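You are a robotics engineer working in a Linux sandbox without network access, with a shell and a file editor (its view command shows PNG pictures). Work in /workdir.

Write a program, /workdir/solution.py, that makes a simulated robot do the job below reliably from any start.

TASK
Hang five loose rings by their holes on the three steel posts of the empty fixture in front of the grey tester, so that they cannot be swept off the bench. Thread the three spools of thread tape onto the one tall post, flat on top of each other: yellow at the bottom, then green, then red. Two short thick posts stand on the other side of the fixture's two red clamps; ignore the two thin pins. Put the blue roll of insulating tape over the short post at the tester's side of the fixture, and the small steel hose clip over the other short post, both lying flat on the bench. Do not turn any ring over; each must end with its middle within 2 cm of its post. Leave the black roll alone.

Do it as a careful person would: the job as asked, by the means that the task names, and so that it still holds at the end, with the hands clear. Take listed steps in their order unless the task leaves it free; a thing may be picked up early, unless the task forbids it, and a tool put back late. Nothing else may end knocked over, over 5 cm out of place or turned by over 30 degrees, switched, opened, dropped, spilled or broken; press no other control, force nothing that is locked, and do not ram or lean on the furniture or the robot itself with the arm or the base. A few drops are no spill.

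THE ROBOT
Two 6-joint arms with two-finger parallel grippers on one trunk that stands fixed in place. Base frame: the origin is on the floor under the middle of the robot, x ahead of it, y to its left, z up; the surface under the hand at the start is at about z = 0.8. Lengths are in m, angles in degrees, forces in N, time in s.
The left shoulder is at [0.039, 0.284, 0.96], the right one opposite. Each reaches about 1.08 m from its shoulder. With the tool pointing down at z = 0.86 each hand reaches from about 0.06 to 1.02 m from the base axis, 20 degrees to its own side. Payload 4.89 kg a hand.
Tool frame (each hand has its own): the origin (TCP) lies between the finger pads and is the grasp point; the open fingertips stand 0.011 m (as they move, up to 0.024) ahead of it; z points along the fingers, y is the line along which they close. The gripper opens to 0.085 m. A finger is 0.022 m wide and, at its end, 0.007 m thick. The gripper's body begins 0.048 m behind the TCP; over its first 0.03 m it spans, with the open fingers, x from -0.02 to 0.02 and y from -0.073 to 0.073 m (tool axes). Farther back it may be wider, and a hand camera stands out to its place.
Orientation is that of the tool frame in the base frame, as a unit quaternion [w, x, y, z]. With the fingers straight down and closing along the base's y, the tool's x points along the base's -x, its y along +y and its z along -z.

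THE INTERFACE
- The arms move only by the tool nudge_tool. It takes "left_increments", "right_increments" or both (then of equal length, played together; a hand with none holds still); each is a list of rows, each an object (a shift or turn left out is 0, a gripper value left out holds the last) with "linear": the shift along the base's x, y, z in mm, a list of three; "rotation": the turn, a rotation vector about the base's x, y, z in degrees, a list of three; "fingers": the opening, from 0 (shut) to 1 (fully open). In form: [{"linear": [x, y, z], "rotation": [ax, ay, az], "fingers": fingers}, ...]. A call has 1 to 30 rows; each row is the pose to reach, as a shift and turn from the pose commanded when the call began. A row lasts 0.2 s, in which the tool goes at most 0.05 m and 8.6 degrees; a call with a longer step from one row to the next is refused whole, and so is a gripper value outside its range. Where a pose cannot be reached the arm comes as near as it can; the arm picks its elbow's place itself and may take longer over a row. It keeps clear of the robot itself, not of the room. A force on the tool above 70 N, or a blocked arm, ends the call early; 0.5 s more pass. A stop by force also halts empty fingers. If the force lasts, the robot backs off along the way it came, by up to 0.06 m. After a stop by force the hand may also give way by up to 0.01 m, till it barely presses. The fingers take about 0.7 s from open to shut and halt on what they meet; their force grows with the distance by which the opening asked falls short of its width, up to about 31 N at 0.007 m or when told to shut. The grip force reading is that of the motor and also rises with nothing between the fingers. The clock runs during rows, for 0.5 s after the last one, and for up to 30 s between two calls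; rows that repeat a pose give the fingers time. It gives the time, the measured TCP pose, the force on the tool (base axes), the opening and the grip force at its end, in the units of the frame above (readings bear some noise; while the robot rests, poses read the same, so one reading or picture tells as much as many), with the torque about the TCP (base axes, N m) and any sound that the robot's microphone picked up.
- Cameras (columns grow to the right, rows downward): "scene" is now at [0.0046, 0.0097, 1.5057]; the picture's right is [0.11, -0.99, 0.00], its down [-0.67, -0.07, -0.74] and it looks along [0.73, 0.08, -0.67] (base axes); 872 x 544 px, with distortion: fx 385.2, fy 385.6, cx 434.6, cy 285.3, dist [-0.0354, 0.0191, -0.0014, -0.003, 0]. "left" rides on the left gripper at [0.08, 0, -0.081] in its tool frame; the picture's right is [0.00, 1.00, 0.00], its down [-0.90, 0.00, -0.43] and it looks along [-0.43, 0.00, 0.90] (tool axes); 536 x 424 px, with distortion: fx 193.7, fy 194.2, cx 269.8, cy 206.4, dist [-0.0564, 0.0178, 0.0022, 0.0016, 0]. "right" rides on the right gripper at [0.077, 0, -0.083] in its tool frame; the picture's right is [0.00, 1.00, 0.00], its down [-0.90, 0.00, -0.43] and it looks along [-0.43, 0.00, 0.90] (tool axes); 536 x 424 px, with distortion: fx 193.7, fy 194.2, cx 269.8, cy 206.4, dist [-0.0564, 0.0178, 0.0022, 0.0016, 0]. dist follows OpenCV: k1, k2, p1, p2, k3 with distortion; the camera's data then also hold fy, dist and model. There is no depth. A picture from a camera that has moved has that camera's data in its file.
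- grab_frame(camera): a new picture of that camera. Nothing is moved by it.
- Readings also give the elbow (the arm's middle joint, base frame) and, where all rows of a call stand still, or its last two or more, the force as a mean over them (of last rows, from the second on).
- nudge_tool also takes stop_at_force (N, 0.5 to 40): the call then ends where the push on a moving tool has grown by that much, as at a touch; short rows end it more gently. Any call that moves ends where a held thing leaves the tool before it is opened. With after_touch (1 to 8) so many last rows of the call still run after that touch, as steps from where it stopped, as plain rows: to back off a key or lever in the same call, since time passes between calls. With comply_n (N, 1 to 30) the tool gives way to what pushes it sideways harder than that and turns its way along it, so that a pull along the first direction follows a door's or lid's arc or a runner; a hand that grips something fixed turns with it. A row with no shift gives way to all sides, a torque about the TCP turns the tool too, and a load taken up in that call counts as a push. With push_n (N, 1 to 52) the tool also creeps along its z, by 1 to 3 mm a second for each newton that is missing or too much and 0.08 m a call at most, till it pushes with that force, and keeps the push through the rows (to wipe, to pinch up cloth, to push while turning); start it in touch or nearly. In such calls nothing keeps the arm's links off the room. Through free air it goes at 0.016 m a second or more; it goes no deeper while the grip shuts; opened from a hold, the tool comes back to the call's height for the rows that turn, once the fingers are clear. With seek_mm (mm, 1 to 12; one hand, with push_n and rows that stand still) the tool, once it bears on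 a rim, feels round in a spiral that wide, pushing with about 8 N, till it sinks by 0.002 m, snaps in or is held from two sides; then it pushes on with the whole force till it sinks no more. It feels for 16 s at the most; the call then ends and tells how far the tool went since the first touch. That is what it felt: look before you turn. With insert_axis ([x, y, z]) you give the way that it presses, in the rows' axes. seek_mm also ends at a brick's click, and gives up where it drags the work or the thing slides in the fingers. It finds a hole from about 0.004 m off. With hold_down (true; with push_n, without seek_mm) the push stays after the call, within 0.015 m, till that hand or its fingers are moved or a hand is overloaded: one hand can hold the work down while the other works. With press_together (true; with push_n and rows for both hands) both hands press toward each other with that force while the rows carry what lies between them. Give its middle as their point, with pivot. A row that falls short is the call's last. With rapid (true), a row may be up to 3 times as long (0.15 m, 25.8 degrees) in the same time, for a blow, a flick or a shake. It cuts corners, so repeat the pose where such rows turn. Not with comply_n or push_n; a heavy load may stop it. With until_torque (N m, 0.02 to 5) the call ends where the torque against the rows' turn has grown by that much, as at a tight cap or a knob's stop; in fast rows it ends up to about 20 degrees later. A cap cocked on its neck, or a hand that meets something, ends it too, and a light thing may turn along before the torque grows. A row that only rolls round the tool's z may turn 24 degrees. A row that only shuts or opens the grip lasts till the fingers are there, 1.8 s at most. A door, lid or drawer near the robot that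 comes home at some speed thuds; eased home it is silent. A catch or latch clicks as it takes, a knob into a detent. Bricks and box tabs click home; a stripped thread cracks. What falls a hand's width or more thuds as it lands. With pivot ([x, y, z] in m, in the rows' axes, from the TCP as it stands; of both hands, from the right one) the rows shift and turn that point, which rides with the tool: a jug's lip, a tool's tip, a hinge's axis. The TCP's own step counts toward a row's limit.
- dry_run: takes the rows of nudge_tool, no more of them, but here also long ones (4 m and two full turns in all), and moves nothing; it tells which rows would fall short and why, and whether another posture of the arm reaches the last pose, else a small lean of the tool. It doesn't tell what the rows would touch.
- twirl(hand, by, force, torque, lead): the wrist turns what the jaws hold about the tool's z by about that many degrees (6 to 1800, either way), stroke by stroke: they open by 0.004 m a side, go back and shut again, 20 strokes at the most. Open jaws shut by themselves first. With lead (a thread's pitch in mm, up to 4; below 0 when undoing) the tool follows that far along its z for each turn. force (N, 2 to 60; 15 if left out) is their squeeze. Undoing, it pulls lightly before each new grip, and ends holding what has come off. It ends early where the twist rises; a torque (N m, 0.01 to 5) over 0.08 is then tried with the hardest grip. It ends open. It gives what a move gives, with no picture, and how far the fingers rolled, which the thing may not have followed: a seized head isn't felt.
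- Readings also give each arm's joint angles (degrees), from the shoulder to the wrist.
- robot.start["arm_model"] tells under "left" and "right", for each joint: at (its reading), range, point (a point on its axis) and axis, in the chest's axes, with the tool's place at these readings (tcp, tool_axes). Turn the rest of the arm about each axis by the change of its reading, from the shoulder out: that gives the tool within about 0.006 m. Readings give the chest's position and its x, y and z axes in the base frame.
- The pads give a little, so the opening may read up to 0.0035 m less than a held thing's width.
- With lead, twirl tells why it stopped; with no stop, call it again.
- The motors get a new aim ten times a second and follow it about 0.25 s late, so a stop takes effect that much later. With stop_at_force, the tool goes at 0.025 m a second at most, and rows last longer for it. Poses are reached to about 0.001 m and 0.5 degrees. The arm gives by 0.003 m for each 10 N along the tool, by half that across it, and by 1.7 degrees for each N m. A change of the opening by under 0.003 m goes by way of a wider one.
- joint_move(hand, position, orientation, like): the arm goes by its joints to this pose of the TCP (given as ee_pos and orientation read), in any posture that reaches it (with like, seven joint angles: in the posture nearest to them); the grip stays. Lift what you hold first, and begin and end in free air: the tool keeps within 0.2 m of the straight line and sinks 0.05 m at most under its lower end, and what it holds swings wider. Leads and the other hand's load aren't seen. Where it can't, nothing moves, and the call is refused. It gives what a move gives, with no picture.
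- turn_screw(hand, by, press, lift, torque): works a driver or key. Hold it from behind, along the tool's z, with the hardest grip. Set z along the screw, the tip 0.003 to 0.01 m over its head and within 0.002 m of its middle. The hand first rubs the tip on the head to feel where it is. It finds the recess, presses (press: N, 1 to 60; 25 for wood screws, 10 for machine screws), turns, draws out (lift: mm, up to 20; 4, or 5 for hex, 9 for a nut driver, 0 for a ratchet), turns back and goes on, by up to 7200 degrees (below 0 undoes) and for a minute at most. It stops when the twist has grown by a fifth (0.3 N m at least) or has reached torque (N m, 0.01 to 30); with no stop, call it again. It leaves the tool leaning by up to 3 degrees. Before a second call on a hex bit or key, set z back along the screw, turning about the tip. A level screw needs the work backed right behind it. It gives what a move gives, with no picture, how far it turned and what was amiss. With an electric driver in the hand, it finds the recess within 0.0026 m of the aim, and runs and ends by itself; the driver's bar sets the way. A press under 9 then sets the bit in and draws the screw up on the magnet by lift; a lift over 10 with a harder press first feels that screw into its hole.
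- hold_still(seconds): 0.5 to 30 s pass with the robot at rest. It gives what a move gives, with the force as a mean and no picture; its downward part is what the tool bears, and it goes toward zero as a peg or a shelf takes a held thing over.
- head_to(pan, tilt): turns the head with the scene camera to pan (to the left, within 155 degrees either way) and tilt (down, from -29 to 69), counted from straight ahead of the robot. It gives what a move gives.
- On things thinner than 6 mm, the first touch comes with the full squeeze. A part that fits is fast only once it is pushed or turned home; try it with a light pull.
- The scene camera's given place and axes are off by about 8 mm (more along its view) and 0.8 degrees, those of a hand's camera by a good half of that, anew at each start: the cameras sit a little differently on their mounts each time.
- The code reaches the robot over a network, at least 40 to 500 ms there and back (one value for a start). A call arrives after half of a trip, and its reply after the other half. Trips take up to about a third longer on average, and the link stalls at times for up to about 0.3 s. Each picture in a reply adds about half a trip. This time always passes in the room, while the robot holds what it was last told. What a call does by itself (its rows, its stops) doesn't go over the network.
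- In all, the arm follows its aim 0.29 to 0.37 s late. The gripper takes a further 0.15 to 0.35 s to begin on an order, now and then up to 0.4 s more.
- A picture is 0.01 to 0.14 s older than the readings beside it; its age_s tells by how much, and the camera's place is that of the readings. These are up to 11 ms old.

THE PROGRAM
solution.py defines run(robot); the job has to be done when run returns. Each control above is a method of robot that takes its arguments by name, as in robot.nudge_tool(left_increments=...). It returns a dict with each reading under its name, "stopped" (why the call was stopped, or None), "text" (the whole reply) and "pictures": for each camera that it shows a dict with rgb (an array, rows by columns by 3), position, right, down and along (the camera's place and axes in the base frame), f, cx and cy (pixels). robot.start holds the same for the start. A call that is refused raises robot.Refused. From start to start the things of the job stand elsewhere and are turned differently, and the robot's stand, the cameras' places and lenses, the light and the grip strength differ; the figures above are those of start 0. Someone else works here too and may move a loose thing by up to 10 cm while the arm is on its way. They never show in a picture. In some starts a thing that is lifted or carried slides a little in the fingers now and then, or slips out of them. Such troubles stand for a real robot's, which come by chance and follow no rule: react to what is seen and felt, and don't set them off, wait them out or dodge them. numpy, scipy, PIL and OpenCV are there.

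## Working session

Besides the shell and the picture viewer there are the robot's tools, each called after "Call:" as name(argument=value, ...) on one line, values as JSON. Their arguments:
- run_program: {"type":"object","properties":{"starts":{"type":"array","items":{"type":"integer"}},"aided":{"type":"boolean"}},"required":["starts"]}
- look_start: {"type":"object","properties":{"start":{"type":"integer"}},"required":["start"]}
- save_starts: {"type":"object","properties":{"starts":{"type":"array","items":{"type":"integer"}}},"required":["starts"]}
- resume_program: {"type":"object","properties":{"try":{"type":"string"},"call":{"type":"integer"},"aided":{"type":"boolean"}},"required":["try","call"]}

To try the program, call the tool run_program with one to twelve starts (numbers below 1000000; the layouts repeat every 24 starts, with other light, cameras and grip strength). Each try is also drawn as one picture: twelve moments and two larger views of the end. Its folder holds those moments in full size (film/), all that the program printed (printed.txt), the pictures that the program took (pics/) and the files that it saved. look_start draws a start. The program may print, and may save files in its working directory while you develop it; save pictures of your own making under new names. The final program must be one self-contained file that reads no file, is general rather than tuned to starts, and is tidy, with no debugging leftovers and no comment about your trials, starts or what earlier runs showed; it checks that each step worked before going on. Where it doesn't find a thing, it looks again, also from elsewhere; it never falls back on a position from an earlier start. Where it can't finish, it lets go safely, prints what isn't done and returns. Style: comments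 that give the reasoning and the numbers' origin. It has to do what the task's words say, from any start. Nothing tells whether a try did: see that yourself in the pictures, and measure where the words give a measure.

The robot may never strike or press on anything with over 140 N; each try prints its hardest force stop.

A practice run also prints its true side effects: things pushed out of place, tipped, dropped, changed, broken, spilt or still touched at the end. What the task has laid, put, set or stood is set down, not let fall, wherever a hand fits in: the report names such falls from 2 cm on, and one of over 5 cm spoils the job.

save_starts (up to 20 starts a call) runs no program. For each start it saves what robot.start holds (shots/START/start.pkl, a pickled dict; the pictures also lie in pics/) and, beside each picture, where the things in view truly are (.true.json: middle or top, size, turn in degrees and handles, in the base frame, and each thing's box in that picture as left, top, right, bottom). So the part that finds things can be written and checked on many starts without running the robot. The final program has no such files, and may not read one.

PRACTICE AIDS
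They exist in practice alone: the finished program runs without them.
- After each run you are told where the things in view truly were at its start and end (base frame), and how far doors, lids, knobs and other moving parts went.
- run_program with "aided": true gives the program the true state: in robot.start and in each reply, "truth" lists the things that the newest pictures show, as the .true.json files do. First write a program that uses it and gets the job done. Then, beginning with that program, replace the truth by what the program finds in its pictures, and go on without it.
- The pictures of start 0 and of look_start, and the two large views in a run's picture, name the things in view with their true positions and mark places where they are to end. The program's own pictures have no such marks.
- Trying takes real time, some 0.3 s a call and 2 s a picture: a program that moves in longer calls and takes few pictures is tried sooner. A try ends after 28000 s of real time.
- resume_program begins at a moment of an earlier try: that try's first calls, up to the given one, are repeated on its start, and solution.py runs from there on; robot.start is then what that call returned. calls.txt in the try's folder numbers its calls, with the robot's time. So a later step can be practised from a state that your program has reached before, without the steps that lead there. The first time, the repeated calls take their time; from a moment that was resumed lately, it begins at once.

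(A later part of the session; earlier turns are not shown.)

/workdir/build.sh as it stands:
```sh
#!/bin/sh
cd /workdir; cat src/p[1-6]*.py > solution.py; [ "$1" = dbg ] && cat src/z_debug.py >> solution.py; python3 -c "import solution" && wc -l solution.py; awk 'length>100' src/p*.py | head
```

```bash
cd /workdir && cat src/p3_find.py src/p4_arm.py
```

```text
# ------------------------------------------------------------------------ finding things

def find_fixture(views, bench):
    """Likely (origin, yaw) of the fixture, best first.

    It shows as two red handles at their height and distance, each with a steel foot, and bare
    bench between them; the other fixtures hold pumps. Its x is taken to point away from us.
    """
    step = 0.004
    grid = ground_grid((0.75, 0), 0.5, step, bench)
    red = mean_seen((np.clip(v.sample("red", grid + HANDLE[2] * UP) / 60, 0, 1) for v in views), 2)
    solid = mean_seen((1 - v.sample("bench", grid + CLAMP_FOOT[2] * UP) for v in views), 2)
    # A handle is a small red spot; red all round it would be a bin or the spool.
    handle = np.maximum(cv2.blur(red, (4, 4)) - cv2.blur(red, (15, 15)), 0)
    foot, bare = cv2.blur(solid, (6, 6)), 1 - cv2.blur(solid, (12, 12))
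    clues = [(handle, HANDLE), (foot, CLAMP_FOOT), (bare, (0.02, 0.05, 0))]
    yaws = np.arange(-45, 46, 2.5)
    scores = np.array([np.prod([
        ndimage.shift(image, side * (turn(yaw) @ where)[:2] / step, order=1)
        for image, where in clues for side in (1, -1)], 0) for yaw in yaws])
    return [(grid[cell], yaws[scores[:, cell[0], cell[1]].argmax()])
            for cell in peaks(scores.max(0), 15, 0.002)]


def find_post(views, guess, within):
    """The middle of a post's top near `guess`, or None: a pale disc that all views share."""
    step = 0.00025
    grid = ground_grid(guess, within + 0.009, step, guess[2])
    radius = np.linalg.norm(ground_grid((0, 0), 0.008, step, 0), axis=-1)
    disc = np.clip((POST_RADIUS - radius) / 0.002 + 0.4, 0, 1)
    score = mean_seen(correlate(view.sample("pale", grid), disc, radius < 0.008, 8)
                      for view in views)
    score[np.linalg.norm(grid - guess, axis=-1) > within] = 0
    best = np.unravel_index(score.argmax(), score.shape)
    return grid[best] if score[best] > 0.55 else None


def fixture_pose(posts):
    """The fixture's (origin, yaw) from its posts' tops, or None if they are not its pattern."""
    model, seen = (np.array([tops[name] for name in POSTS]) for tops in (POSTS, posts))
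    a, b = ((tops - tops.mean(0)) @ (1, 1j, 0) for tops in (model, seen))
    yaw = np.degrees(np.angle(np.vdot(a, b)))
    origins = seen - model @ turn(yaw).T
    return (origins.mean(0), yaw) if np.ptp(origins, axis=0).max() < 0.005 else None


def rim_score(image, step):
    """How plainly the clip's thin bright rim runs round each point, in grey levels.

    The rim must outshine the shaded hole on every spoke, and what lies outside on two thirds of
    them; the screw takes up the rest.
    """
    def at(radius):
        shifts = (-radius / step * heading(angle)[1::-1] for angle in range(0, 360, 30))
        return np.array([cv2.warpAffine(image, np.c_[np.eye(2), shift], image.shape[::-1],
                                        borderValue=np.nan) for shift in shifts])

    rim = at(0.0092)
    over_hole, over_outside = np.sort(rim - at(0.0045), 0), np.sort(rim - at(0.0135), 0)
    return np.minimum(over_hole[0], over_outside[4])


def spot_ring(ring, view, guess, within):
    """Rough places of what looks like this ring near `guess`, best first."""
    step = 0.001 if ring.is_clip else 0.002
    grid = ground_grid(guess, within + 0.035, step, guess[2])
    image = view.sample(ring.tint, grid)
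    image[view.footprint(grid) > COARSE] = np.nan
    if ring.is_clip:
        score, least = rim_score(cv2.GaussianBlur(image, (3, 3), 0.7), step), 2
    else:
        if ring.tint != "pale":  # even out the colour, which glare bleaches in places
            image = np.clip(image, 0, 45)
        (inner, _), (outer, _) = ring.marks
        radius = np.linalg.norm(ground_grid((0, 0), outer + 0.007, step, 0), axis=-1)
        band = np.clip(np.minimum(radius - inner, outer - radius) / 0.003 + 0.5, 0, 1)
        score, least = correlate(image, band, radius < outer + 0.007, 6), 0.4
    score = np.where(np.linalg.norm(grid - guess, axis=-1) < within, np.nan_to_num(score), 0)
    return [grid[cell] for cell in peaks(score, int(0.02 / step), least)]


def tilted(tilt):
    """The axes of a ring whose top is tilted by this level rotation vector (radians)."""
    return Rotation.from_rotvec([tilt[0], tilt[1], 0]).as_matrix()


def trace_marks(ring, view, place, tilt, search):
    """Points on a ring's marks found along 48 spokes: (points, radii, spokes in view)."""
    spokes = np.array([heading(a) for a in np.arange(0, 360, 7.5)]) @ tilted(tilt).T
    step = 0.0002
    blur = 0.8 * np.linalg.norm(place - view.camera()[0]) / view.picture["f"] / step  # 0.8 px
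    pad = int(3 * blur) + 1
    offsets = np.arange(-round(search / step) - pad, round(search / step) + pad + 1) * step
    points, radii, in_view = [np.empty((0, 3))], [[]], 0
    for radius, kind in ring.marks:
        rays = place + spokes[:, None] * (radius + offsets)[:, None]
        values = view.sample(ring.tint, rays)
        if kind:
            response = kind * blur * ndimage.gaussian_filter1d(values, blur, order=1, truncate=3)
        else:
            response = (ndimage.gaussian_filter1d(values, 0.5 * blur, truncate=3)
                        - ndimage.gaussian_filter1d(values, 1.5 * blur, truncate=2))
        response = response[:, pad:-pad]
        in_view += np.isfinite(response[:, response.shape[1] // 2]).sum()
        response = np.nan_to_num(response)
        best, rows = response.argmax(1), np.arange(len(spokes))
        good = (response[rows, best] > 3) & (best > 0) & (best < response.shape[1] - 1)  # grain: 1
        points.append(rays[rows, best + pad][good])
        radii.append(np.full(good.sum(), radius))
    return np.vstack(points), np.concatenate(radii), in_view


FLAT = (1, 1, 1e-5, 1e-4, 1e-4)  # priors for a ring that is known to lie flat at its height
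TIPPED = (1, 1, 1e-5, 0.3, 0.3)
LOOSE = (1, 1, 0.01, 0.3, 0.3)
ASKEW = np.radians(8)  # a fitted tilt scatters by up to half of this


def fit_ring(ring, views, guess, freedom=FLAT, tilt=(0, 0)):
    """Fit a ring's marks in the views: (place, tilt, the share of its outline that fits).

    `freedom` says how far x, y, z (m) and the two tilts (radians) may well be from the guess.
    """
    start = np.r_[guess, tilt]

    def misses(pose):  # in units of a third of a pixel, about the scatter of a traced point
        normal, parts = tilted(pose[3:])[:, 2], []
        for view, (points, radii, _) in zip(views, traced):
            spokes = view.on_plane(points, pose[:3], normal) - pose[:3]
            length = np.linalg.norm(spokes, axis=1)
            ends = [view.pixels(pose[:3] + spokes * scale[:, None])
                    for scale in (radii / length, np.ones_like(length))]
            parts.append(3 * np.sign(length - radii) * np.linalg.norm(ends[1] - ends[0], axis=1))
        return np.concatenate(parts)

    def cost(pose):  # the traced points get a Cauchy loss, the priors a plain one
        miss = misses(pose)
        return np.r_[np.sign(miss) * np.sqrt(2 * np.log1p(miss ** 2 / 2)), (pose - start) / freedom]

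    pose = start
    for search in (0.0035, 0.0025, 0.002):
        traced = [trace_marks(ring, view, pose[:3], pose[3:], search) for view in views]
        if sum(len(points) for points, _, _ in traced) < 12:
            return pose[:3], pose[3:], 0.0
        pose = least_squares(cost, pose, x_scale=(1, 1, 1, 40, 40), method="lm", ftol=1e-3).x
    in_view = max(sum(count for _, _, count in traced), 24 * len(ring.marks))
    return pose[:3], pose[3:], (np.abs(misses(pose)) < 2.5).sum() / in_view


def best_fit(ring, views, guesses, freedom):
    """The best of the fits from these guesses, begun both level and at the last known tilt."""
    return max((fit_ring(ring, views, guess, freedom, tilt) for guess in guesses
                for tilt in {(0, 0), tuple(ring.tilt)}), key=lambda fit: fit[2])


def screw_yaw(view, place):
    """The way from the clip's middle to its screw, and how well the screw shows there."""
    out, side = np.meshgrid(spaced(0.0105, 0.021, 0.0005), spaced(-0.018, 0.018, 0.0005))
    local = np.stack([out.ravel(), side.ravel(), np.full(out.size, -0.001)], -1)
    (near, far), (left, right) = CLIP_SCREW
    screw = ((out < far) & (out > near) & (side > left) & (side < right)).ravel()
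    yaws = np.arange(-180, 180, 2.0)
    steel = -view.sample("blue", place + np.array([local @ turn(yaw).T for yaw in yaws]))
    pale = view.sample("pale", place + np.array([local @ turn(yaw).T for yaw in yaws]))
    looks = np.nan_to_num(np.clip(steel + 0.45, 0, 0.35) / 0.35 * np.clip(pale / 110, 0, 1))
    score = looks[:, screw].mean(1) - looks[:, ~screw].mean(1)
    return yaws[score.argmax()], score.max()


def is_blue(view, place):
    """Whether the tape round a roll's core is blue rather than black."""
    tape = view.sample("blue", place + drum(0.0255, 0, 0)[None])
    return np.isfinite(tape).any() and np.nanmedian(tape) > 0.24


def find_ring(ring, view, guess, within):
    """Look for a ring near `guess`; note where and how it lies, and tell whether it was seen."""
    spots, sightings = spot_ring(ring, view, guess, within)[:12], []
    if within < 0.02:  # the guess is as good as a spot
        spots.append(guess)
    for spot in spots:
        place, _, share = fit_ring(ring, [view], spot)
        tilt, yaw = np.zeros(2), 0.0
        if share < 0.8 and view.footprint(spot) < FINE:  # it may lean or lie on something
            raised, leaning, better = best_fit(ring, [view], [spot], LOOSE)
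            leans = np.linalg.norm(leaning) > ASKEW
            if better > max(share + 0.2, 0.65) and (leans or abs(raised[2] - spot[2]) > 0.005):
                place, tilt, share = raised, leaning * leans, better - 0.1
        # Rings fit with 0.55 to 1 of their outline, other things with under 0.4.
        least = 0.5
        if ring.is_clip:
            yaw, plain = screw_yaw(view, place)
            share *= min(plain / 0.55, 1)
            if ring.place is None or np.linalg.norm(place - ring.place) > 0.002:
                least = 0.72  # in a new place: screws and nuts can pass for it with up to 0.65
        elif ring.tint == "pale" and is_blue(view, place) != ("blue" in ring.name):
            continue
        if share > least:
            sightings.append((share, place, tilt, yaw))
        if share > 0.8:
            break
    if sightings:
        _, ring.place, ring.tilt, ring.yaw = max(sightings, key=lambda sighting: sighting[0])
    return bool(sightings)


def still_there(ring, view):
    """Whether a close view shows a flat ring within 4 mm of its place, which is then refined."""
    place, _, share = fit_ring(ring, [view], ring.place)
    if share > 0.55 and np.linalg.norm(place - ring.place) < 0.004:
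        ring.place = place
        return True
    yaw, plain = screw_yaw(view, ring.place)  # in shade the clip's rim fades, but not its screw
    return ring.is_clip and plain > 0.4 and abs(wrap(yaw - ring.yaw)) < 15


LOWEST_MAPPED = 0.025


def map_heights(views, grid):
    """The height of whatever stands 25 mm or more over each point of the bench.

    A spot in the air is free if some view sees bare bench through it. Lower things cannot be
    told from stains this way, but the hand travels above them and comes down by feel.
    """
    bare = [view.sample("bench", grid) for view in views]
    outline = cv2.convexHull(cv2.findNonZero((mean_seen(bare) > 0.9).astype(np.uint8)))
    on_bench = cv2.erode(cv2.fillConvexPoly(np.zeros(grid.shape[:2], np.uint8), outline, 1),
                         np.ones((7, 7), np.uint8), borderValue=0) > 0
    step = grid[1, 0, 0] - grid[0, 0, 0]
    heights, standing = np.zeros(grid.shape[:2]), on_bench.copy()
    for height in np.arange(LOWEST_MAPPED, 0.25, 0.005):
        spots, witnesses = grid + height * UP, 0
        for view in views:
            if view.camera()[0][2] < spots[0, 0, 2] + 0.03:
                continue
            through = view.sample("bench", spots)
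            standing &= ~(through > 0.99)
            if not heights.any():  # sights that end beside the bench prove nothing
                ends = (view.on_plane(spots, grid[0, 0]) - grid[0, 0])[..., :2] / step
                witnesses += np.isfinite(through) & ndimage.map_coordinates(
                    on_bench, np.moveaxis(ends, -1, 0), order=0)
        if not heights.any():
            standing &= witnesses >= 2
        heights[standing] = height + 0.005
    return heights


# --------------------------------------------------------------------------------- arms

# Lengths of a row. The arm stops 0.3 s late, so at CREEP a touch ends with some 6 N more.
FAST, SLOW, CREEP = 0.030, 0.005, 0.0012
TOUCH, BUMP = 3, 5  # forces that end a guarded move; the readings scatter by 0.5 N


def along(corners, step):
    """Poses on the way through these corners, at most `step` and 5.5 degrees apart."""
    path = []
    for a, b in zip(corners, corners[1:]):
        count = int(max(np.linalg.norm((b - a)[:3]) / step, np.abs(b - a)[3:].sum() / 5.5)) + 1
        path.extend(np.linspace(a, b, count + 1)[1:])


def shifted(pose, shift):
    return pose + np.r_[shift, 0, 0]


def placed(points, pose):
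    """Points of the tool frame in the base frame."""
    return pose[:3] + points @ tool_axes(*pose[3:]).T


class Load:
    """A ring in the fingers: the width that is gripped, and its place in the tool frame."""

    def __init__(self, ring, width, grip):
        self.ring, self.width, self.lean = ring, width, grip[4]
        self.place = (ring.place - grip[:3]) @ tool_axes(*grip[3:])
        self.body = ring.body() @ tool_axes(*grip[3:])

    def points(self):
        return self.place + self.body

    def pose_at(self, place, yaw):
        """The pose of the hand that brings the ring to `place`."""
        return np.r_[place - tool_axes(yaw, self.lean) @ self.place, yaw, self.lean]


class Arm:
    """One arm with its hand and camera. A pose is (x, y, z, yaw, lean) of the TCP."""

    def __init__(self, robot, side):
        self.robot, self.side = robot, side
        self.sign = 1 if side == "left" else -1
        self.mount = np.zeros(6)
        self.views = []  # of the survey
        self.posts = {}  # as this hand's camera sees them
        self.load = None
        self.way_out = []  # the poses by which it leaves a tight place
        self.read(robot.start)
        self.pose, self.aim_axes = np.zeros(5), self.axes
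        self.trust_readings(1)

    def read(self, reply):
        w, x, y, z = reply[self.side + "_orientation"]
        self.tcp = np.array(reply[self.side + "_ee_pos"])
        self.axes = Rotation.from_quat([x, y, z, w]).as_matrix()
        self.gap = reply[self.side + "_finger_gap"]

    def trust_readings(self, share):
        """Move our idea of the commanded pose, which rows count from, toward the measured one."""
        off = Rotation.from_matrix(self.axes @ self.aim_axes.T).as_rotvec()
        self.aim_axes = Rotation.from_rotvec(share * off).as_matrix() @ self.aim_axes
        yaw = np.degrees(np.arctan2(-self.aim_axes[0, 1], self.aim_axes[1, 1]))
        self.pose = np.r_[self.pose[:3] + share * (self.tcp - self.pose[:3]),
                          self.pose[3] + wrap(yaw - self.pose[3]),
                          np.degrees(np.arcsin(-self.aim_axes[2, 0]))]

    def nudge(self, rows, **options):
        try:
            reply = self.robot.nudge_tool(**{self.side + "_increments": rows}, **options)
        except self.robot.Refused as refusal:
            raise Trouble(f"a move was refused: {refusal}") from refusal
        self.read(reply)
        return reply["stopped"]

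    def glide(self, corners, step=FAST, guard=None):
        """Go through these poses; tell whether the hand got there untouched."""
        path = along([self.pose, *corners], step)
        for part in np.array_split(path, -(-len(path) // 29)):
            rows = [{"linear": (1000 * (pose - self.pose)[:3]).tolist(),
                     "rotation": Rotation.from_matrix(tool_axes(*pose[3:]) @ self.aim_axes.T)
                     .as_rotvec(degrees=True).tolist()} for pose in part]
            rows.append(rows[-1])  # lets the arm settle
            stopped = self.nudge(rows, **({"stop_at_force": guard} if guard else {}))
            short = np.linalg.norm(self.tcp - part[-1, :3]) > 0.006
            # Each call lands about 0.5 mm off by chance, so a reading counts for a part only.
            self.pose, self.aim_axes = part[-1], tool_axes(*part[-1, 3:])
            self.trust_readings(1 if stopped or short else 0.2)
            self.check_load()
            if stopped:
                return False
            if short:
                raise Trouble(f"the {self.side} arm fell short")
        return True

    def go(self, corners, step=FAST, guard=None):
        """Go through poses where nothing should be touched."""
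        if not self.glide(corners, step, guard):
            raise Trouble(f"the {self.side} hand touched something on its way")

    def set_gap(self, gap):
        if abs(gap - self.gap) > 0.003:  # a smaller change would open wider first
            self.nudge([{"fingers": float(min(gap / OPEN, 1))}])

    def feel_for_hole(self):
        """Bear down lightly and feel round in a spiral until the load sinks and bears again."""
        self.nudge([{"linear": [0, 0, 0]}] * 3, push_n=6, seek_mm=5, insert_axis=[0, 0, -1])
        self.trust_readings(1)
        self.check_load()

    def holds(self):
        """Whether something keeps the fingers from shutting as far as they were told."""
        return self.gap > self.load.ring.squeeze + 0.003

    def check_load(self):
        if self.load and not self.holds():
            raise Trouble(f"the {self.load.ring.name} left the fingers")

    def load_place(self):
        return self.tcp + self.axes @ self.load.place

    def look(self):
        picture = self.robot.grab_frame(camera=self.side)["pictures"][self.side]
        return View(picture, self.mount, self.tcp, self.axes, self.gap)

    def reaches(self, pose, spare=0.010):
        """Whether the pose is in reach. The lengths are those of robot.start["arm_model"]."""
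        fingers = tool_axes(*pose[3:])[:, 2]
        wrist = pose[:3] - 0.242 * fingers - (0.06, 0.42 * self.sign, 0.96)
        distance = np.hypot(*wrist[:2])
        if distance < 0.28:
            return False
        # The links lie in an upright plane, 0.134 m beside the wrist, and stretch to 0.817 m.
        course = np.degrees(np.arctan2(wrist[1], wrist[0])
                            + self.sign * np.arcsin(0.134 / distance))
        link = np.array([-fingers[2], fingers @ heading(course)])
        out, up = (wrist @ heading(course), wrist[2]) - 0.1 * link / np.linalg.norm(link)
        # Below the shoulder the wrist's housing would come down among the things on the bench.
        return np.hypot(out, up) < 0.817 - spare and up > 0 and abs(pose[3] - course) < 165

    def within_reach(self, pose):
        """The pose, drawn toward the arm's own side of the bench until it is in reach."""
        home = np.r_[0.55, 0.25 * self.sign, pose[2:]]
        return next((p for p in np.linspace(pose, home, 40) if self.reaches(p)), home)
```

```bash
cd /workdir && cat src/p5_plan.py
```

```text
# ----------------------------------------------------------------------------- planning

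HOVER = 0.05  # how far over its grip the hand looks at a ring
TIGHT, AMPLE = 0.005, 0.010  # room round the hand; shapes are sampled every 4 to 7 mm
CELL = 0.005  # of the maps
SWERVES = (-0.18, -0.12, -0.06, 0.06, 0.12, 0.18)

Way = namedtuple("Way", "room poses load")  # poses lead in to a ring's place, and out again
NO_WAY = Way(-1.0, None, None)
NO_POINTS = np.empty((0, 3))


def grips(ring, lean, cramped):
    """The (pose, width) of each way to grip a ring from outside, fingertips 2 mm off its base.

    The clip is taken across its band, 4 mm toward the pads' edge to keep its screw clear, or
    over the screw. In a `cramped` place any ring is taken anyhow; the clip then turns as the
    fingers shut.
    """
    options = list(product(range(0, 360, 10), [0]))  # the hand's yaw, the shift along the pads
    if ring.is_clip:
        options = [(ring.yaw + a, 0.004 * heading(a)[0]) for a in (0, 90, 180, 270)]
    if cramped:
        options += product(range(0, 360, 15), (0, 0.006, -0.006))
    body = ring.body()
    for yaw, shift in options:
        if ring.radius * abs(ring.tilt @ heading(yaw)[:2]) > 0.003:
            continue  # a ring that leans can be gripped only where both sides are about level
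        forward, left, _ = (body @ turn(yaw)).T
        left = np.r_[left[np.abs(forward + shift) < PAD_HALF_WIDTH + 0.002],
                     -ring.radius, ring.radius]
        width = round(np.ptp(left), 3)
        # A leaning pad comes low only at its rear corner, so the ring is taken nearer to that,
        # and never where the pad's end has risen by more than 3 mm.
        ahead = min((PAD_HALF_WIDTH * heading(lean)[0] + shift) * (1 - lean / 60),
                    0.003 / np.tan(np.radians(max(lean, 1))))
        corner = ring.place - ahead * heading(yaw) + (0.002 - ring.height) * UP
        tcp = corner + tool_axes(yaw, lean) @ (-PAD_HALF_WIDTH, left.min() + width / 2,
                                               -tip_ahead(width))
        for whole_turn in (-360, 0, 360):
            yield np.r_[tcp, wrap(yaw) + whole_turn, lean], width


class Bench:
    """What stands where on the bench, and the ways of a hand between it."""

    def __init__(self, z, rings):
        self.z, self.rings = z, rings
        self.grid = ground_grid((0.7, 0), 0.6, CELL, z)
        self.heights = np.zeros(self.grid.shape[:2])
        self.bare = np.zeros(self.grid.shape[:2], bool)
        self.solids = np.array([[2.0, 0, z]])  # begins with one far point, so never empty
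        self.doubtful = NO_POINTS  # what is mapped but may well be air
        self.felt = NO_POINTS  # where the fingertips last met something unseen

    def cells(self, points):
        index = np.round((points - self.grid[0, 0])[..., :2] / CELL).astype(int)
        return tuple(np.moveaxis(np.clip(index, 0, len(self.grid) - 1), -1, 0))

    def distances(self, points):
        """How far each point of the map lies beside the nearest of these points."""
        free = np.ones(self.grid.shape[:2], bool)
        free[self.cells(points)] = False
        return ndimage.distance_transform_edt(free) * CELL

    def map_bare(self, views):
        self.bare = mean_seen(view.sample("bench", self.grid) for view in views) > 0.6

    def map_things(self, views, origin, yaw):
        """Map the fixture from its known shape and all else from the views."""
        fixture = np.vstack([clamp_points()] + [drum(POST_RADIUS, -top[2], 0) + top
                                                for top in POSTS.values()])
        fixture = origin + fixture @ turn(yaw).T
        heights = map_heights(views, self.grid)
        heights[self.distances(np.vstack([fixture, *self.ring_points()])) < 0.018] = 0
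        # Steel mirrors the bench and is taken for air in places: close the gaps, add a rim.
        closed = ndimage.grey_closing(heights, 7)
        self.heights = ndimage.grey_dilation(closed, 3)
        # Stains and leads are mapped up to 45 mm high, and beside a tall thing up to 60 mm.
        # They are flown over, but a hand may come down among them by feel.
        self.solids = np.vstack([fixture, self.columns(closed, 0.0625)])
        self.doubtful = self.columns(self.heights, 0.0475)

    def columns(self, heights, lowest):
        """Points that fill a height map wherever it is higher than `lowest`."""
        return np.vstack([self.grid[heights > max(z, lowest)] + z * UP
                          for z in np.arange(0, 0.25, CELL)])

    def ring_points(self, but=None):
        return [ring.place + ring.body() for ring in self.rings
                if ring.place is not None and ring is not but]

    def on_post(self, ring, place):
        offset = self.solids - place
        return ((np.hypot(offset[:, 0], offset[:, 1]) < ring.hole) & (offset[:, 2] < 0)).any()

    def obstacles(self, ring, place, more):
        """All that is near `place` but the ring, what it lies on, and a post in its hole."""
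        points = np.vstack([self.solids, *more, *self.ring_points(but=ring)])
        beside = np.linalg.norm((points - place)[:, :2], axis=1)
        return points[(beside >= ring.hole * self.on_post(ring, place)) & (beside < 0.3)
                      & (points[:, 2] > place[2] - ring.height + 0.002)]

    def best_way(self, arm, ring, place, options, more, picking):
        """The roomiest way to one of the (pose, load) options, or an ample one with less turning.

        The hand comes straight down. To pick it may also come down short of the place and then
        in along the bench, which gets it under a clamp's lever.
        """
        things = self.obstacles(ring, place, more)
        for_hand = for_ring = cKDTree(things)
        if picking:  # what the ring touches already does not keep it from being taken away
            apart = cKDTree(place + ring.body()).query(things)[0]
            for_ring = cKDTree(things[apart > 0.008])
        options = sorted((option for option in options if arm.reaches(option[0])),
                         key=lambda option: (option[1].width, abs(option[0][3] - arm.pose[3])))
        best = NO_WAY
        for back in (0, 0.06) if picking and not self.on_post(ring, place) else (0,):
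            for pose, load in options:
                foot = shifted(pose, 0.003 * UP - back * heading(pose[3]))
                poses, room = [shifted(foot, HOVER * UP), foot, pose], AMPLE
                hand = np.vstack([hand_points(load.width + PLAY), hand_points(load.width)])
                checks = ((for_hand, hand, 0), (for_ring, load.points(), 0.002))
                for spot in [pose, *along(poses[::-1], 0.012), shifted(foot, 2 * HOVER * UP)]:
                    for tree, points, bonus in checks:
                        near = tree.query(placed(points, spot), distance_upper_bound=AMPLE)[0]
                        room = min(room, near.min() + bonus)
                    if room <= max(best.room, TIGHT):
                        break
                if room > max(best.room, TIGHT) and arm.reaches(poses[0]):
                    best = Way(room, poses, load)
                if best.room == AMPLE:
                    return best
        return best

    def way_to_pick(self, arm, ring, lean, more, cramped):
        options = [(pose, Load(ring, width, pose)) for pose, width in grips(ring, lean, cramped)]
        return self.best_way(arm, ring, ring.place, options, more, picking=True)

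    def way_to_put(self, arm, load, place):
        options = [(load.pose_at(place, yaw), load) for yaw in range(-220, 221, 10)]
        return self.best_way(arm, load.ring, place, options, [self.doubtful], picking=False)

    def plan(self, ring, seat, arms):
        """The arm and the way to take a ring, and whether it can go to its seat in that grip.

        A square grip, an upright hand and the first arm are best. A leaning hand reaches
        farther and gets under things, but past 45 degrees its camera would meet the bench. What
        is not sure to be in the way is heeded for as long as that leaves a way. None if no hand
        can get at the ring.
        """
        best, merit = None, -1
        for more in ([self.felt, self.doubtful], [self.felt], []):
            for cramped, lean, arm in product((False, True), range(0, 50, 5), arms):
                # Drawbacks are counted as lost room.
                drawback = 0.004 * cramped + 0.0001 * lean + 0.001 * arms.index(arm)
                if AMPLE - drawback <= merit:
                    continue
                pick = self.way_to_pick(arm, ring, lean, more, cramped)
                if pick is NO_WAY:
                    continue
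                put = self.way_to_put(arm, pick.load, seat)
                direct = put is not NO_WAY and ring.flat()
                value = (min(pick.room, put.room) if direct else pick.room - 0.003) - drawback
                if value > merit:
                    best, merit = (arm, pick, direct), value
            if best:
                break
        return best

    def way_to_draw(self, ring, arms):
        """The arm, pose and shift that hook a ring and draw it toward the open, or None.

        The hook is the rear corner of the shut fingertips, which dips 3 mm into the hole.
        """
        def clear(poses):
            points = np.vstack([placed(hand_points(0), pose) for pose in poses])
            return things.query(points, distance_upper_bound=AMPLE)[0].min() > TIGHT - 0.001

        things = cKDTree(self.obstacles(ring, ring.place, []))
        corner, lift = (PAD_HALF_WIDTH, 0, tip_ahead(0)), 2 * HOVER * UP
        hooks = [np.r_[ring.place - 0.003 * UP - tool_axes(*hand) @ corner, hand]
                 for hand in product(range(-180, 181, 15), (15, 30, 45))]
        hooks = [hook for hook in hooks if clear(along([shifted(hook, lift), hook], 0.012))]
        shifts = [0.04 * heading(course) for course in range(0, 360, 15)]
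        for shift in sorted(shifts, key=lambda shift: -things.query(ring.place + shift)[0]):
            rooms = things.query(np.linspace(ring.place, ring.place + shift, 9))[0]
            if rooms.min() < min(rooms[0] - 0.0005, ring.radius + 0.002):
                continue
            # Drawn backward, the hand pulls with the steep side of that corner.
            hooks.sort(key=lambda hook: heading(hook[3]) @ shift)
            for hook, arm in product(hooks, arms):
                poses = along([hook, shifted(hook, shift), shifted(hook, shift + lift)], 0.012)
                if all(map(arm.reaches, [shifted(hook, lift), *poses])) and clear(poses):
                    return arm, hook, shift
        return None

    def free_spots(self, near, room, but=None):
        """Points of bare bench with this much room round them, the nearest first."""
        taken = np.vstack([self.grid[~self.bare], self.solids, *self.ring_points(but)])
        spots = self.grid[::4, ::4][self.distances(taken)[::4, ::4] > room]
        return spots[np.argsort(np.linalg.norm((spots - near)[:, :2], axis=1))]

    def skyline(self, but):
        """How high a point of the hand must be over each cell, with 1 cm to spare all round."""
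        tops, points = self.z + self.heights, np.vstack([self.solids, *self.ring_points(but)])
        np.maximum.at(tops, self.cells(points), points[:, 2])
        tops = cv2.dilate(tops, cv2.getStructuringElement(cv2.MORPH_ELLIPSE, (5, 5)))
        return np.maximum(tops + 0.010, self.z + LOWEST_MAPPED + 0.003)

    def route(self, arm, goal, points):
        """Poses from the hand's pose to over `goal` that keep these tool points clear.

        A ring is carried round tall things rather than over them, and no higher than it has to
        be, so that it cannot fall far.
        """
        skyline, start, routes = self.skyline(arm.load and arm.load.ring), arm.pose, []
        aside = np.cross(UP, (goal - start)[:3])
        aside /= np.linalg.norm(aside) + 1e-9
        for share, swerve in [(0.5, 0), *product((0, 0.25, 0.5, 0.75), SWERVES)]:
            via = shifted(start + share * (goal - start), swerve * aside)
            path = np.vstack([start, along([start, via, goal], 0.01)])
            needs = np.array([(skyline[self.cells(p)] - p[:, 2]).max() + pose[2]
                              for pose in path for p in [placed(points, pose)]])
            keep = [0, -1] if arm.load else slice(None)
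            needs[keep] = np.maximum(needs[keep], path[keep, 2])
            steps = np.arange(len(path))
            ramps = needs - 0.01 * np.maximum(np.abs(steps[:, None] - steps) - 1, 0)
            path[:, 2] = ramps.max(1)
            if all(arm.reaches(pose, 0.003) for pose in path[1:]):
                routes.append((np.sum(path[:, 2] - self.z) + 2 * abs(swerve), path))
        if not routes:
            raise Trouble(f"there is no clear way for the {arm.side} hand")
        return min(routes, key=lambda route: route[0])[1]
```

```bash
cd /workdir && cat src/p6_job.py
```

```text
# ------------------------------------------------------------------------------ the job

STATED_BENCH = 0.8
SURVEY = [(0.47, 0.27, 0), (0.49, 0.05, 0), (0.78, 0.05, 0), (0.75, 0.27, -30)]  # x, y, yaw
ROUND_FIXTURE = [(40, 0), (-20, 15), (-80, 15), (-140, 0)]  # yaw, lean; both for the left hand


class Job:
    def __init__(self, robot):
        self.arms = [Arm(robot, "left"), Arm(robot, "right")]
        self.rings = make_rings()
        self.wanted = [ring for ring in self.rings if ring.post]
        self.bench = Bench(STATED_BENCH, self.rings)

    # Getting about

    def travel(self, arm, goal):
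        """Bring a hand over `goal`, with the other one out of its way. Low down it goes by feel."""
        for other in self.arms:
            if other is not arm:
                self.park(other)
        self.follow_route(arm, goal)

    def follow_route(self, arm, goal):
        points = hand_points(round(arm.gap, 3))
        if arm.load:
            points = np.vstack([points, arm.load.points()])
        path = self.bench.route(arm, goal, points)
        for low, part in groupby(path, lambda pose: pose[2] < self.bench.z + 0.13):
            part = list(part)
            arm.go(part if low else part[:-1:3] + part[-1:], guard=BUMP if low else None)

    def park(self, arm):
        beside_trunk = np.array([0.36, 0.52 * arm.sign, self.bench.z + 0.32, 0, 0])
        if np.linalg.norm((arm.pose - beside_trunk)[:3]) > 0.02:
            self.follow_route(arm, beside_trunk)

    def view_from(self, arm, x, y, height, yaw, lean=0):
        self.travel(arm, arm.within_reach(np.array([x, y, self.bench.z + height, yaw, lean])))
        arm.set_gap(OPEN)
        return arm.look()

    def sweep(self, arm, yaw=0, height=0.24):
        """Views of the arm's half of the bench; turning the hand shifts what its fingers hide."""
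        return [self.view_from(arm, x, arm.sign * y, height, arm.sign * (turned + yaw))
                for x, y, turned in SURVEY]

    # Getting to know the bench

    def survey(self):
        for yaw in (0, -70):
            for arm in self.arms:
                arm.views += self.sweep(arm, yaw)
            views = [view for arm in self.arms for view in arm.views]
            self.feel_bench(self.arms[1], views)
            for origin, facing in find_fixture(views, self.bench.z)[:2]:
                if all(self.measure_fixture(arm, origin, facing) for arm in self.arms[::-1]):
                    return self.map_bench()
        raise Trouble("the empty fixture with its three posts was not found")

    def feel_bench(self, arm, views):
        """Take the bench's height from a light touch with the shut fingers on a bare spot."""
        self.bench.map_bare(views)
        for spot in self.bench.free_spots((0.55, 0.1 * arm.sign, 0), 0.06)[:40:10]:
            over = np.r_[spot + (tip_ahead(0) + 0.03) * UP, 0, 0]
            arm.set_gap(0)
            self.travel(arm, over)
            touched = not arm.glide([shifted(over, -0.06 * UP)], CREEP, TOUCH)
            z = arm.tcp[2] - tip_ahead(0)
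            arm.go([shifted(over, 0.1 * UP)])
            if touched and abs(z - STATED_BENCH) < 0.03:
                self.bench = Bench(z, self.rings)
                return
        raise Trouble("the bench was not felt where it should be")

    def measure_fixture(self, arm, origin, facing):
        """Look at the fixture from four sides, calibrate the camera, and find the posts."""
        x, y, _ = origin + (-0.03, 0.04 * arm.sign, 0)
        close = [self.view_from(arm, x, y, 0.15, arm.sign * yaw, lean)
                 for yaw, lean in ROUND_FIXTURE]
        arm.views += close
        if not calibrate(arm.views[-8:], origin):
            return False
        arm.posts = {name: find_post(close, origin + turn(facing) @ top, 0.018)
                     for name, top in POSTS.items()}
        return all(top is not None for top in arm.posts.values()) and fixture_pose(arm.posts)

    def map_bench(self):
        views = [view for arm in self.arms for view in arm.views]
        for ring in self.rings:
            self.sight(ring, *views)
        self.bench.map_bare(views)
        self.bench.map_things(views, *fixture_pose(self.arms[0].posts))

    # Keeping track of the rings

    def arms_for(self, ring):
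        """The arms, with the one on the side of the ring's post first."""
        return self.arms if ring.post == "tall" else self.arms[::-1]

    def level(self, ring, where):
        """The place of a ring that lies flat on the bench there."""
        return np.r_[where[:2], self.bench.z + ring.height]

    def seat(self, ring, arm):
        """The place of a ring that hangs on its post."""
        if ring.under:
            return self.seat(ring.under, arm) + ring.height * UP
        return self.level(ring, arm.posts[ring.post])

    def at_post(self, ring):
        top = self.arms_for(ring)[0].posts[ring.post]
        return ring.place is not None and np.hypot(*(ring.place - top)[:2]) < ring.hole

    def sight(self, ring, *views):
        """Bring a ring's place up to date; tell whether one of the views shows it."""
        for view in views:
            if ring.place is not None and find_ring(ring, view, ring.place, 0.01):
                return True
            around = 0.12 + view.tcp[2] - self.bench.z  # about as far as a view is sharp enough
            if find_ring(ring, view, self.level(ring, view.tcp), around):
                return True
        return False

    def glance(self, arm, wanted):
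        """Take a picture, for any loose ring may have been moved; tell if it shows this one."""
        view = arm.look()
        for ring in self.rings:
            if ring is not wanted and not ring.hung:
                self.sight(ring, view)
        return self.sight(wanted, view)

    def search(self, ring):
        """Look for a ring from three sides of its last place, and then all over the bench."""
        if ring.place is not None:
            arm, (x, y, _) = self.arms[int(ring.place[1] < 0)], ring.place
            for yaw in (-90, 20, -150):
                if self.sight(ring, self.view_from(arm, x, y, 0.15, arm.sign * yaw)):
                    return
        for yaw, arm in product((-70, 0), self.arms):
            if self.sight(ring, *self.sweep(arm, yaw, 0.2)):
                return
        ring.place = None
        raise Trouble(f"the {ring.name} is nowhere to be seen")

    def inspect(self, ring):
        """Whether a ring lies flat at its seat. Views from two sides give its height to 1 mm."""
        arm = self.arms_for(ring)[0]
        seat = self.seat(ring, arm)
        views = [self.view_from(arm, *seat[:2], 0.13, arm.sign * yaw) for yaw in (20, -110)]
        self.sight(ring, *views)
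        place, tilt, share = best_fit(ring, views, (ring.place, seat, seat + NUT * UP), LOOSE)
        if share < 0.45:
            return False
        ring.place, ring.tilt = place, tilt * (np.linalg.norm(tilt) > ASKEW)
        proud = abs(place[2] - seat[2]) + ring.radius * np.linalg.norm(tilt)
        return self.at_post(ring) and proud < (NUT - 0.001 if ring.is_clip else NUT)

    # Handling a ring

    def approach(self, ring):
        """Hover over a ring, with a plan for taking it that rests on a fresh picture."""
        arms, looked, steady = self.arms_for(ring), None, 0
        for _ in range(6):
            plan, seemed = self.bench.plan(ring, self.seat(ring, arms[0]), arms), ring.place
            if plan:
                arm, way, _ = plan
                hover = way.poses[0]
                arm.set_gap(way.load.width + PLAY)
                off = np.abs(hover - arm.pose)
                if arm is looked and off[:3].max() < 0.008 and off[3:].max() < 12:
                    return plan
                self.travel(arm, hover)
                arm.go([hover], SLOW, BUMP)
                if steady == 2:  # it lies still; only the choice between like grips has changed
                    return plan
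            looked = arm if plan and self.glance(arm, ring) else None
            if not looked:
                self.search(ring)
            steady = steady + 1 if np.linalg.norm(ring.place - seemed) < 0.002 else 0
            if steady and not plan:
                self.draw_out(ring)
                steady = 0
        raise Trouble(f"the {ring.name} was never where it had been seen")

    def draw_out(self, ring):
        """Draw a ring along the bench, out of a place where the fingers cannot get round it."""
        way = not self.at_post(ring) and self.bench.way_to_draw(ring, self.arms_for(ring))
        if not way:
            raise Trouble(f"no hand can get at the {ring.name}")
        arm, hook, shift = way
        arm.set_gap(0)
        self.travel(arm, shifted(hook, HOVER * UP))
        arm.go([shifted(hook, 0.01 * UP)], SLOW, BUMP)
        arm.glide([hook], CREEP, TOUCH)
        if arm.tcp[2] - hook[2] < 0.003:  # the corner is in the hole
            arm.glide([shifted(arm.pose, shift)], SLOW / 2, BUMP)
            ring.place = ring.place + (arm.tcp - hook[:3]) * (1, 1, 0)
        arm.go([shifted(arm.pose, 2 * HOVER * UP)], SLOW)

    def pick(self, arm, way):
        """Come down round the ring, see that it is still there, grip it and take it out."""
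        load, ring, arm.way_out = way.load, way.load.ring, way.poses[-2::-1]
        arm.glide(way.poses, SLOW / 2, TOUCH)
        if np.linalg.norm(arm.tcp - way.poses[-1][:3]) > 0.003:
            hand = placed(hand_points(load.width + PLAY), arm.pose)
            self.bench.felt = hand[hand[:, 2] < hand[:, 2].min() + 0.003]
            arm.way_out = [shifted(arm.pose, 0.003 * UP)] + [
                pose for pose in arm.way_out if pose[2] > arm.tcp[2] - 0.003]
            raise Trouble(f"the fingers touched something short of the {ring.name}")
        view = arm.look()  # a hand that leans far sees the ring edge-on, and only feels it
        if ring.flat() and view.footprint(ring.place) < FINE and not still_there(ring, view):
            raise Trouble(f"the {ring.name} is no longer between the fingers")
        load.place[::2] = ((ring.place - arm.tcp) @ arm.axes)[::2]  # along y the fingers centre it
        arm.set_gap(ring.squeeze)
        if not 2 * ring.radius - 0.0045 < arm.gap < load.width + 0.002:  # the pads give 3.5 mm
            gap = arm.gap
            arm.set_gap(load.width + PLAY)
            raise Trouble(f"the fingers shut to {1000 * gap:.0f} mm on the {ring.name}")
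        spare = max(arm.gap / 2 - ring.radius + 0.0005, 0)  # less than planned if the clip turned
        load.place[1] = np.clip(load.place[1], -spare, spare)
        arm.load, ring.hung, self.bench.felt = load, False, NO_POINTS
        arm.go(arm.way_out[:1], SLOW, BUMP)
        arm.way_out = []

    def measure_load(self, arm):
        """See where the ring sits in the fingers; it may have slid since it was gripped.

        Where the picture does not tell, as when the clip's rim is dull, the touch will.
        """
        ring, expected, view = arm.load.ring, arm.load_place(), arm.look()
        guesses = [expected + shift * arm.axes[:, 0] for shift in (0, -0.004, 0.004)]
        place, tilt, share = best_fit(ring, [view], guesses, FLAT)
        if share < 0.8:  # the clip is too small for one view to give its height
            moved = best_fit(ring, [view], guesses, TIPPED if ring.is_clip else LOOSE)
            if moved[2] > share + 0.15:
                place, tilt, share = moved
        if share < 0.6 or view.footprint(expected) > FINE:
            return
        if np.linalg.norm(tilt) > 2 * ASKEW or abs(place[2] - expected[2]) > 0.01:
            raise Trouble(f"the {ring.name} has slid too far in the fingers")
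        arm.load.place = (place - arm.tcp) @ arm.axes

    def thread(self, arm):
        """Carry the ring to its post and let it down over it."""
        load, ring = arm.load, arm.load.ring
        seat, over = self.seat(ring, arm), arm.posts[ring.post] + (ring.height + 0.008) * UP
        way = self.bench.way_to_put(arm, load, seat)
        if way is NO_WAY:
            raise Trouble(f"there is no room at the post for the {ring.name}")
        yaw = way.poses[-1][3]
        self.travel(arm, load.pose_at(over, yaw))
        for _ in range(3):
            arm.go([load.pose_at(over, yaw)], SLOW, BUMP)
            self.measure_load(arm)
            arm.go([load.pose_at(over - 0.003 * UP, yaw)], SLOW, BUMP)
            self.lower(arm, seat)
            # The other rings have 4 mm of play and more. The clip has 2 mm on the post and 1 mm
            # round the nut at its foot, and is worked over both by feel.
            for _ in range(5 * ring.is_clip):
                if arm.load_place()[2] - seat[2] > NUT / 2:
                    arm.feel_for_hole()
            if arm.load_place()[2] - seat[2] < 2 * NUT:  # on a post's top it would be 22 mm up
                return self.let_go(arm)
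            arm.go([shifted(arm.pose, (over[2] - arm.load_place()[2]) * UP)], SLOW)
        raise Trouble(f"the {ring.name} does not go over its post")

    def set_aside(self, arm):
        """Set the ring down on a free spot, where it lies flat and can be gripped afresh."""
        ring = arm.load.ring
        for spot in self.bench.free_spots(arm.load_place(), ring.radius + 0.045, ring)[:60]:
            place = self.level(ring, spot)
            if not all(a.reaches(np.r_[place + 0.07 * UP, 0, 15]) for a in self.arms):
                continue
            way = self.bench.way_to_put(arm, arm.load, place)
            if way.room == AMPLE:
                self.travel(arm, way.poses[1])
                return self.put_down(arm)
        raise Trouble(f"there is no free spot for the {ring.name}")

    def lower(self, arm, place):
        """Go straight down until the ring bears, at most 5 mm past the height of `place`."""
        drop = max(arm.load_place()[2] - place[2], 0) + 0.005
        arm.glide([shifted(arm.pose, -drop * UP)], CREEP, TOUCH)

    def put_down(self, arm):
        ring = arm.load.ring
        self.lower(arm, self.level(ring, arm.load_place()))
        self.let_go(arm)
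        ring.place = self.level(ring, ring.place)

    def let_go(self, arm):
        load = arm.load
        load.ring.place, load.ring.tilt, arm.load = arm.load_place(), np.zeros(2), None
        arm.set_gap(load.width + PLAY)
        arm.go([shifted(arm.pose, HOVER * UP)], SLOW)

    def recover(self):
        """After trouble: leave a tight place, and put down what is held or note where it fell."""
        for arm in self.arms:
            if arm.load and not arm.holds():
                ring, width = arm.load.ring, arm.load.width
                ring.place, ring.tilt = self.level(ring, arm.load_place()), np.zeros(2)
                if self.at_post(ring):
                    ring.place = self.seat(ring, arm)
                arm.load = None
                arm.set_gap(width + PLAY)
            way_out, arm.way_out = arm.way_out, []
            if way_out:
                arm.go(way_out, SLOW, 3 * BUMP)
            if arm.load:
                self.set_aside(arm)

    def hang(self, ring):
        """Work on a ring until it is seen to hang, or is lost, or ten tries are used up."""
        for tries_left in range(10, -1, -1):
            try:
                self.recover()
                if ring.place is None:
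                    self.search(ring)
                ring.hung = self.at_post(ring) and self.inspect(ring)
                if ring.hung or not tries_left:
                    return
                arm, way, direct = self.approach(ring)
                self.pick(arm, way)
                if direct:
                    self.thread(arm)
                else:
                    self.set_aside(arm)
            except Trouble as trouble:
                print(f"Trouble: {trouble}.")
                if ring.place is None:
                    return

    def hang_all(self):
        """Hang the rings in their order; a second round sees that each is still in its place."""
        for ring in 2 * self.wanted:
            covered = any(other.under is ring and self.at_post(other) for other in self.wanted)
            if not covered and (ring.under is None or ring.under.hung):
                self.hang(ring)

    def finish(self):
        """Leave the hands empty and clear, whatever has happened."""
        for arm in self.arms:
            try:
                if arm.load:
                    self.put_down(arm)
                self.park(arm)
            except Trouble as trouble:
                print(f"Trouble: {trouble}.")


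def run(robot):
    job = Job(robot)
    try:
        job.survey()
        job.hang_all()
        job.recover()
    except Trouble as trouble:
        print(f"Stopped: {trouble}.")
    job.finish()
    left = [ring.name for ring in job.wanted if not ring.hung]
    print(f"Not hung: {', '.join(left)}." if left else "All five rings hang on their posts.")
```

```bash
cd /workdir && cat src/z_debug.py && cat show.sh && ./build.sh dbg
```

```text
# ---- development-only logging
import time as _time, pickle as _pickle, traceback as _tb
np.set_printoptions(suppress=True, precision=4, linewidth=200)
_V, _T0, _F, _RT = [], _time.time(), [None], [0]
def _log(*a):
    if _F[0] is None: _F[0] = open("dbg.txt", "w")
    print("%4.0f %4.0f" % (_time.time() - _T0, _RT[0]), *a, file=_F[0], flush=True)
def _wrap(owner, name, after):
    f = owner[name] if isinstance(owner, dict) else getattr(owner, name)
    def g(*a, **k):
        r = f(*a, **k); after(r, *a, **k); return r
    if isinstance(owner, dict): owner[name] = g
    else: setattr(owner, name, g)
def _look(v, arm):
    v.n = len(_V); _V.append((dict(v.picture, rgb=cv2.imencode(".png", v.picture["rgb"])[1]), v.mount, v.tcp, v.axes, v.gap)); _log("look", v.n, arm.side, arm.pose.round(3))
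_wrap(Arm, "look", _look)
def _read(r, arm, reply):
    _RT[0] = reply["t"]
    if reply.get("stopped"): _log("  stop", arm.side, arm.tcp, reply[arm.side + "_ft_force"], arm.gap, reply["stopped"][:90])
    for l in reply.get("text", "").splitlines():
        if "sound" in l.lower(): _log("  ", l[:120])
_wrap(Arm, "read", _read)
_fits = []
_wrap(globals(), "fit_ring", lambda r, ring, views, guess, freedom=FLAT, tilt=0: _fits.append("%s%.2f" % ("F" if freedom is FLAT else "L" if freedom is LOOSE else "T", r[2]) + ("" if freedom is FLAT else "(z%.0f t%.0f)" % ((r[0][2] - guess[2]) * 1000, np.degrees(np.linalg.norm(r[1]))))))
def _fs():
    s = " ".join(_fits[:10]); _fits.clear(); return s
def _fr(r, ring, view, guess, within):
    s = _fs()
    if r or ring is _W[0]: _log("  find", ring.name, round(within, 2), r, ring.place, np.degrees(ring.tilt).round(), ring.yaw, s)
_W = [None]
_wrap(globals(), "find_ring", _fr)
_wrap(globals(), "find_fixture", lambda r, *a: _log("fixture", r))
_wrap(globals(), "calibrate", lambda r, v, m: _log("calibrate", r, v[0].mount[:3] * 1000, np.degrees(v[0].mount[3:])))
_wrap(globals(), "find_post", lambda r, v, g, w: _log("  post", r, None if r is None else (r - g) * 1000))
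_wrap(Bench, "plan", lambda r, b, ring, *a: _log("plan", ring.name, None) if r is None else _log("plan", ring.name, r[0].side, r[1].poses[-1].round(3), "room %.0f w %.0f back %.0f" % (r[1].room * 1000, r[1].load.width * 1000, np.linalg.norm((r[1].poses[0] - r[1].poses[-1])[:2]) * 1000), r[2]))
_wrap(Bench, "route", lambda r, b, arm, *a: arm.load and _log("  route", len(r), "z", np.median(r[:, 2]).round(3), r[:, 2].max().round(3)))
_wrap(Job, "feel_bench", lambda r, job, *a: _log("bench", job.bench.z))
_wrap(Job, "pick", lambda r, job, arm, *a: _log("picked gap", arm.gap, "held", (arm.load.place * 1000).round(1), _fs()))
_wrap(Job, "measure_load", lambda r, job, arm: _log("  load gap", arm.gap, "held", (arm.load.place * 1000).round(1), _fs()))
_wrap(Job, "inspect", lambda r, job, ring: _log("INSPECT", ring.name, r, ((ring.place - job.seat(ring, job.arms_for(ring)[0])) * 1000).round(1), _B[0]))
_B = [None]
def _bf(r, *a): _B[0] = "tilt %.1f share %.2f" % (np.degrees(np.linalg.norm(r[1])), r[2])
_wrap(globals(), "best_fit", _bf)
_wrap(Arm, "feel_for_hole", lambda r, arm: _log("  seek", arm.load_place()))
_lg = Job.let_go
def _let_go(job, arm):
    _log("let go off by", ((arm.load_place() - job.seat(arm.load.ring, arm)) * 1000).round(1)); _lg(job, arm)
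Job.let_go = _let_go
_hang = Job.hang
def _h(job, ring):
    _W[0] = ring; _log("=====", ring.name); _hang(job, ring); _log("hung" if ring.hung else "NOT HUNG", ring.name)
Job.hang = _h
_ti = Trouble.__init__
def _t(self, *a):
    _ti(self, *a); _log("TROUBLE", *a, _fs())
Trouble.__init__ = _t
_run = run
def run(robot):
    try: _run(robot)
    except Exception:
        _log(_tb.format_exc()); raise
    finally:
        _log("end"); _pickle.dump(_V, open("views.pkl", "wb"))
_wrap(Bench, "way_to_draw", lambda r, b, ring, *a: _log("DRAW", ring.name, ring.place, r and (r[0].side, r[1], r[2])))
#!/bin/sh
# show.sh RUN [from-pattern] : short log
f=$(ls -d runs/$1*)/dbg.txt
if [ -n "$2" ]; then sed -n "/===== $2/,\$p" $f; else cat $f; fi | grep -vE "find (yellow|green|red|blue|black|hose).* True.*XX" | sed 's/stopped in row//; s/the force on the tool changed by as much as was asked.*/touch/' | cut -c1-${3:-175}
1439 solution.py
```

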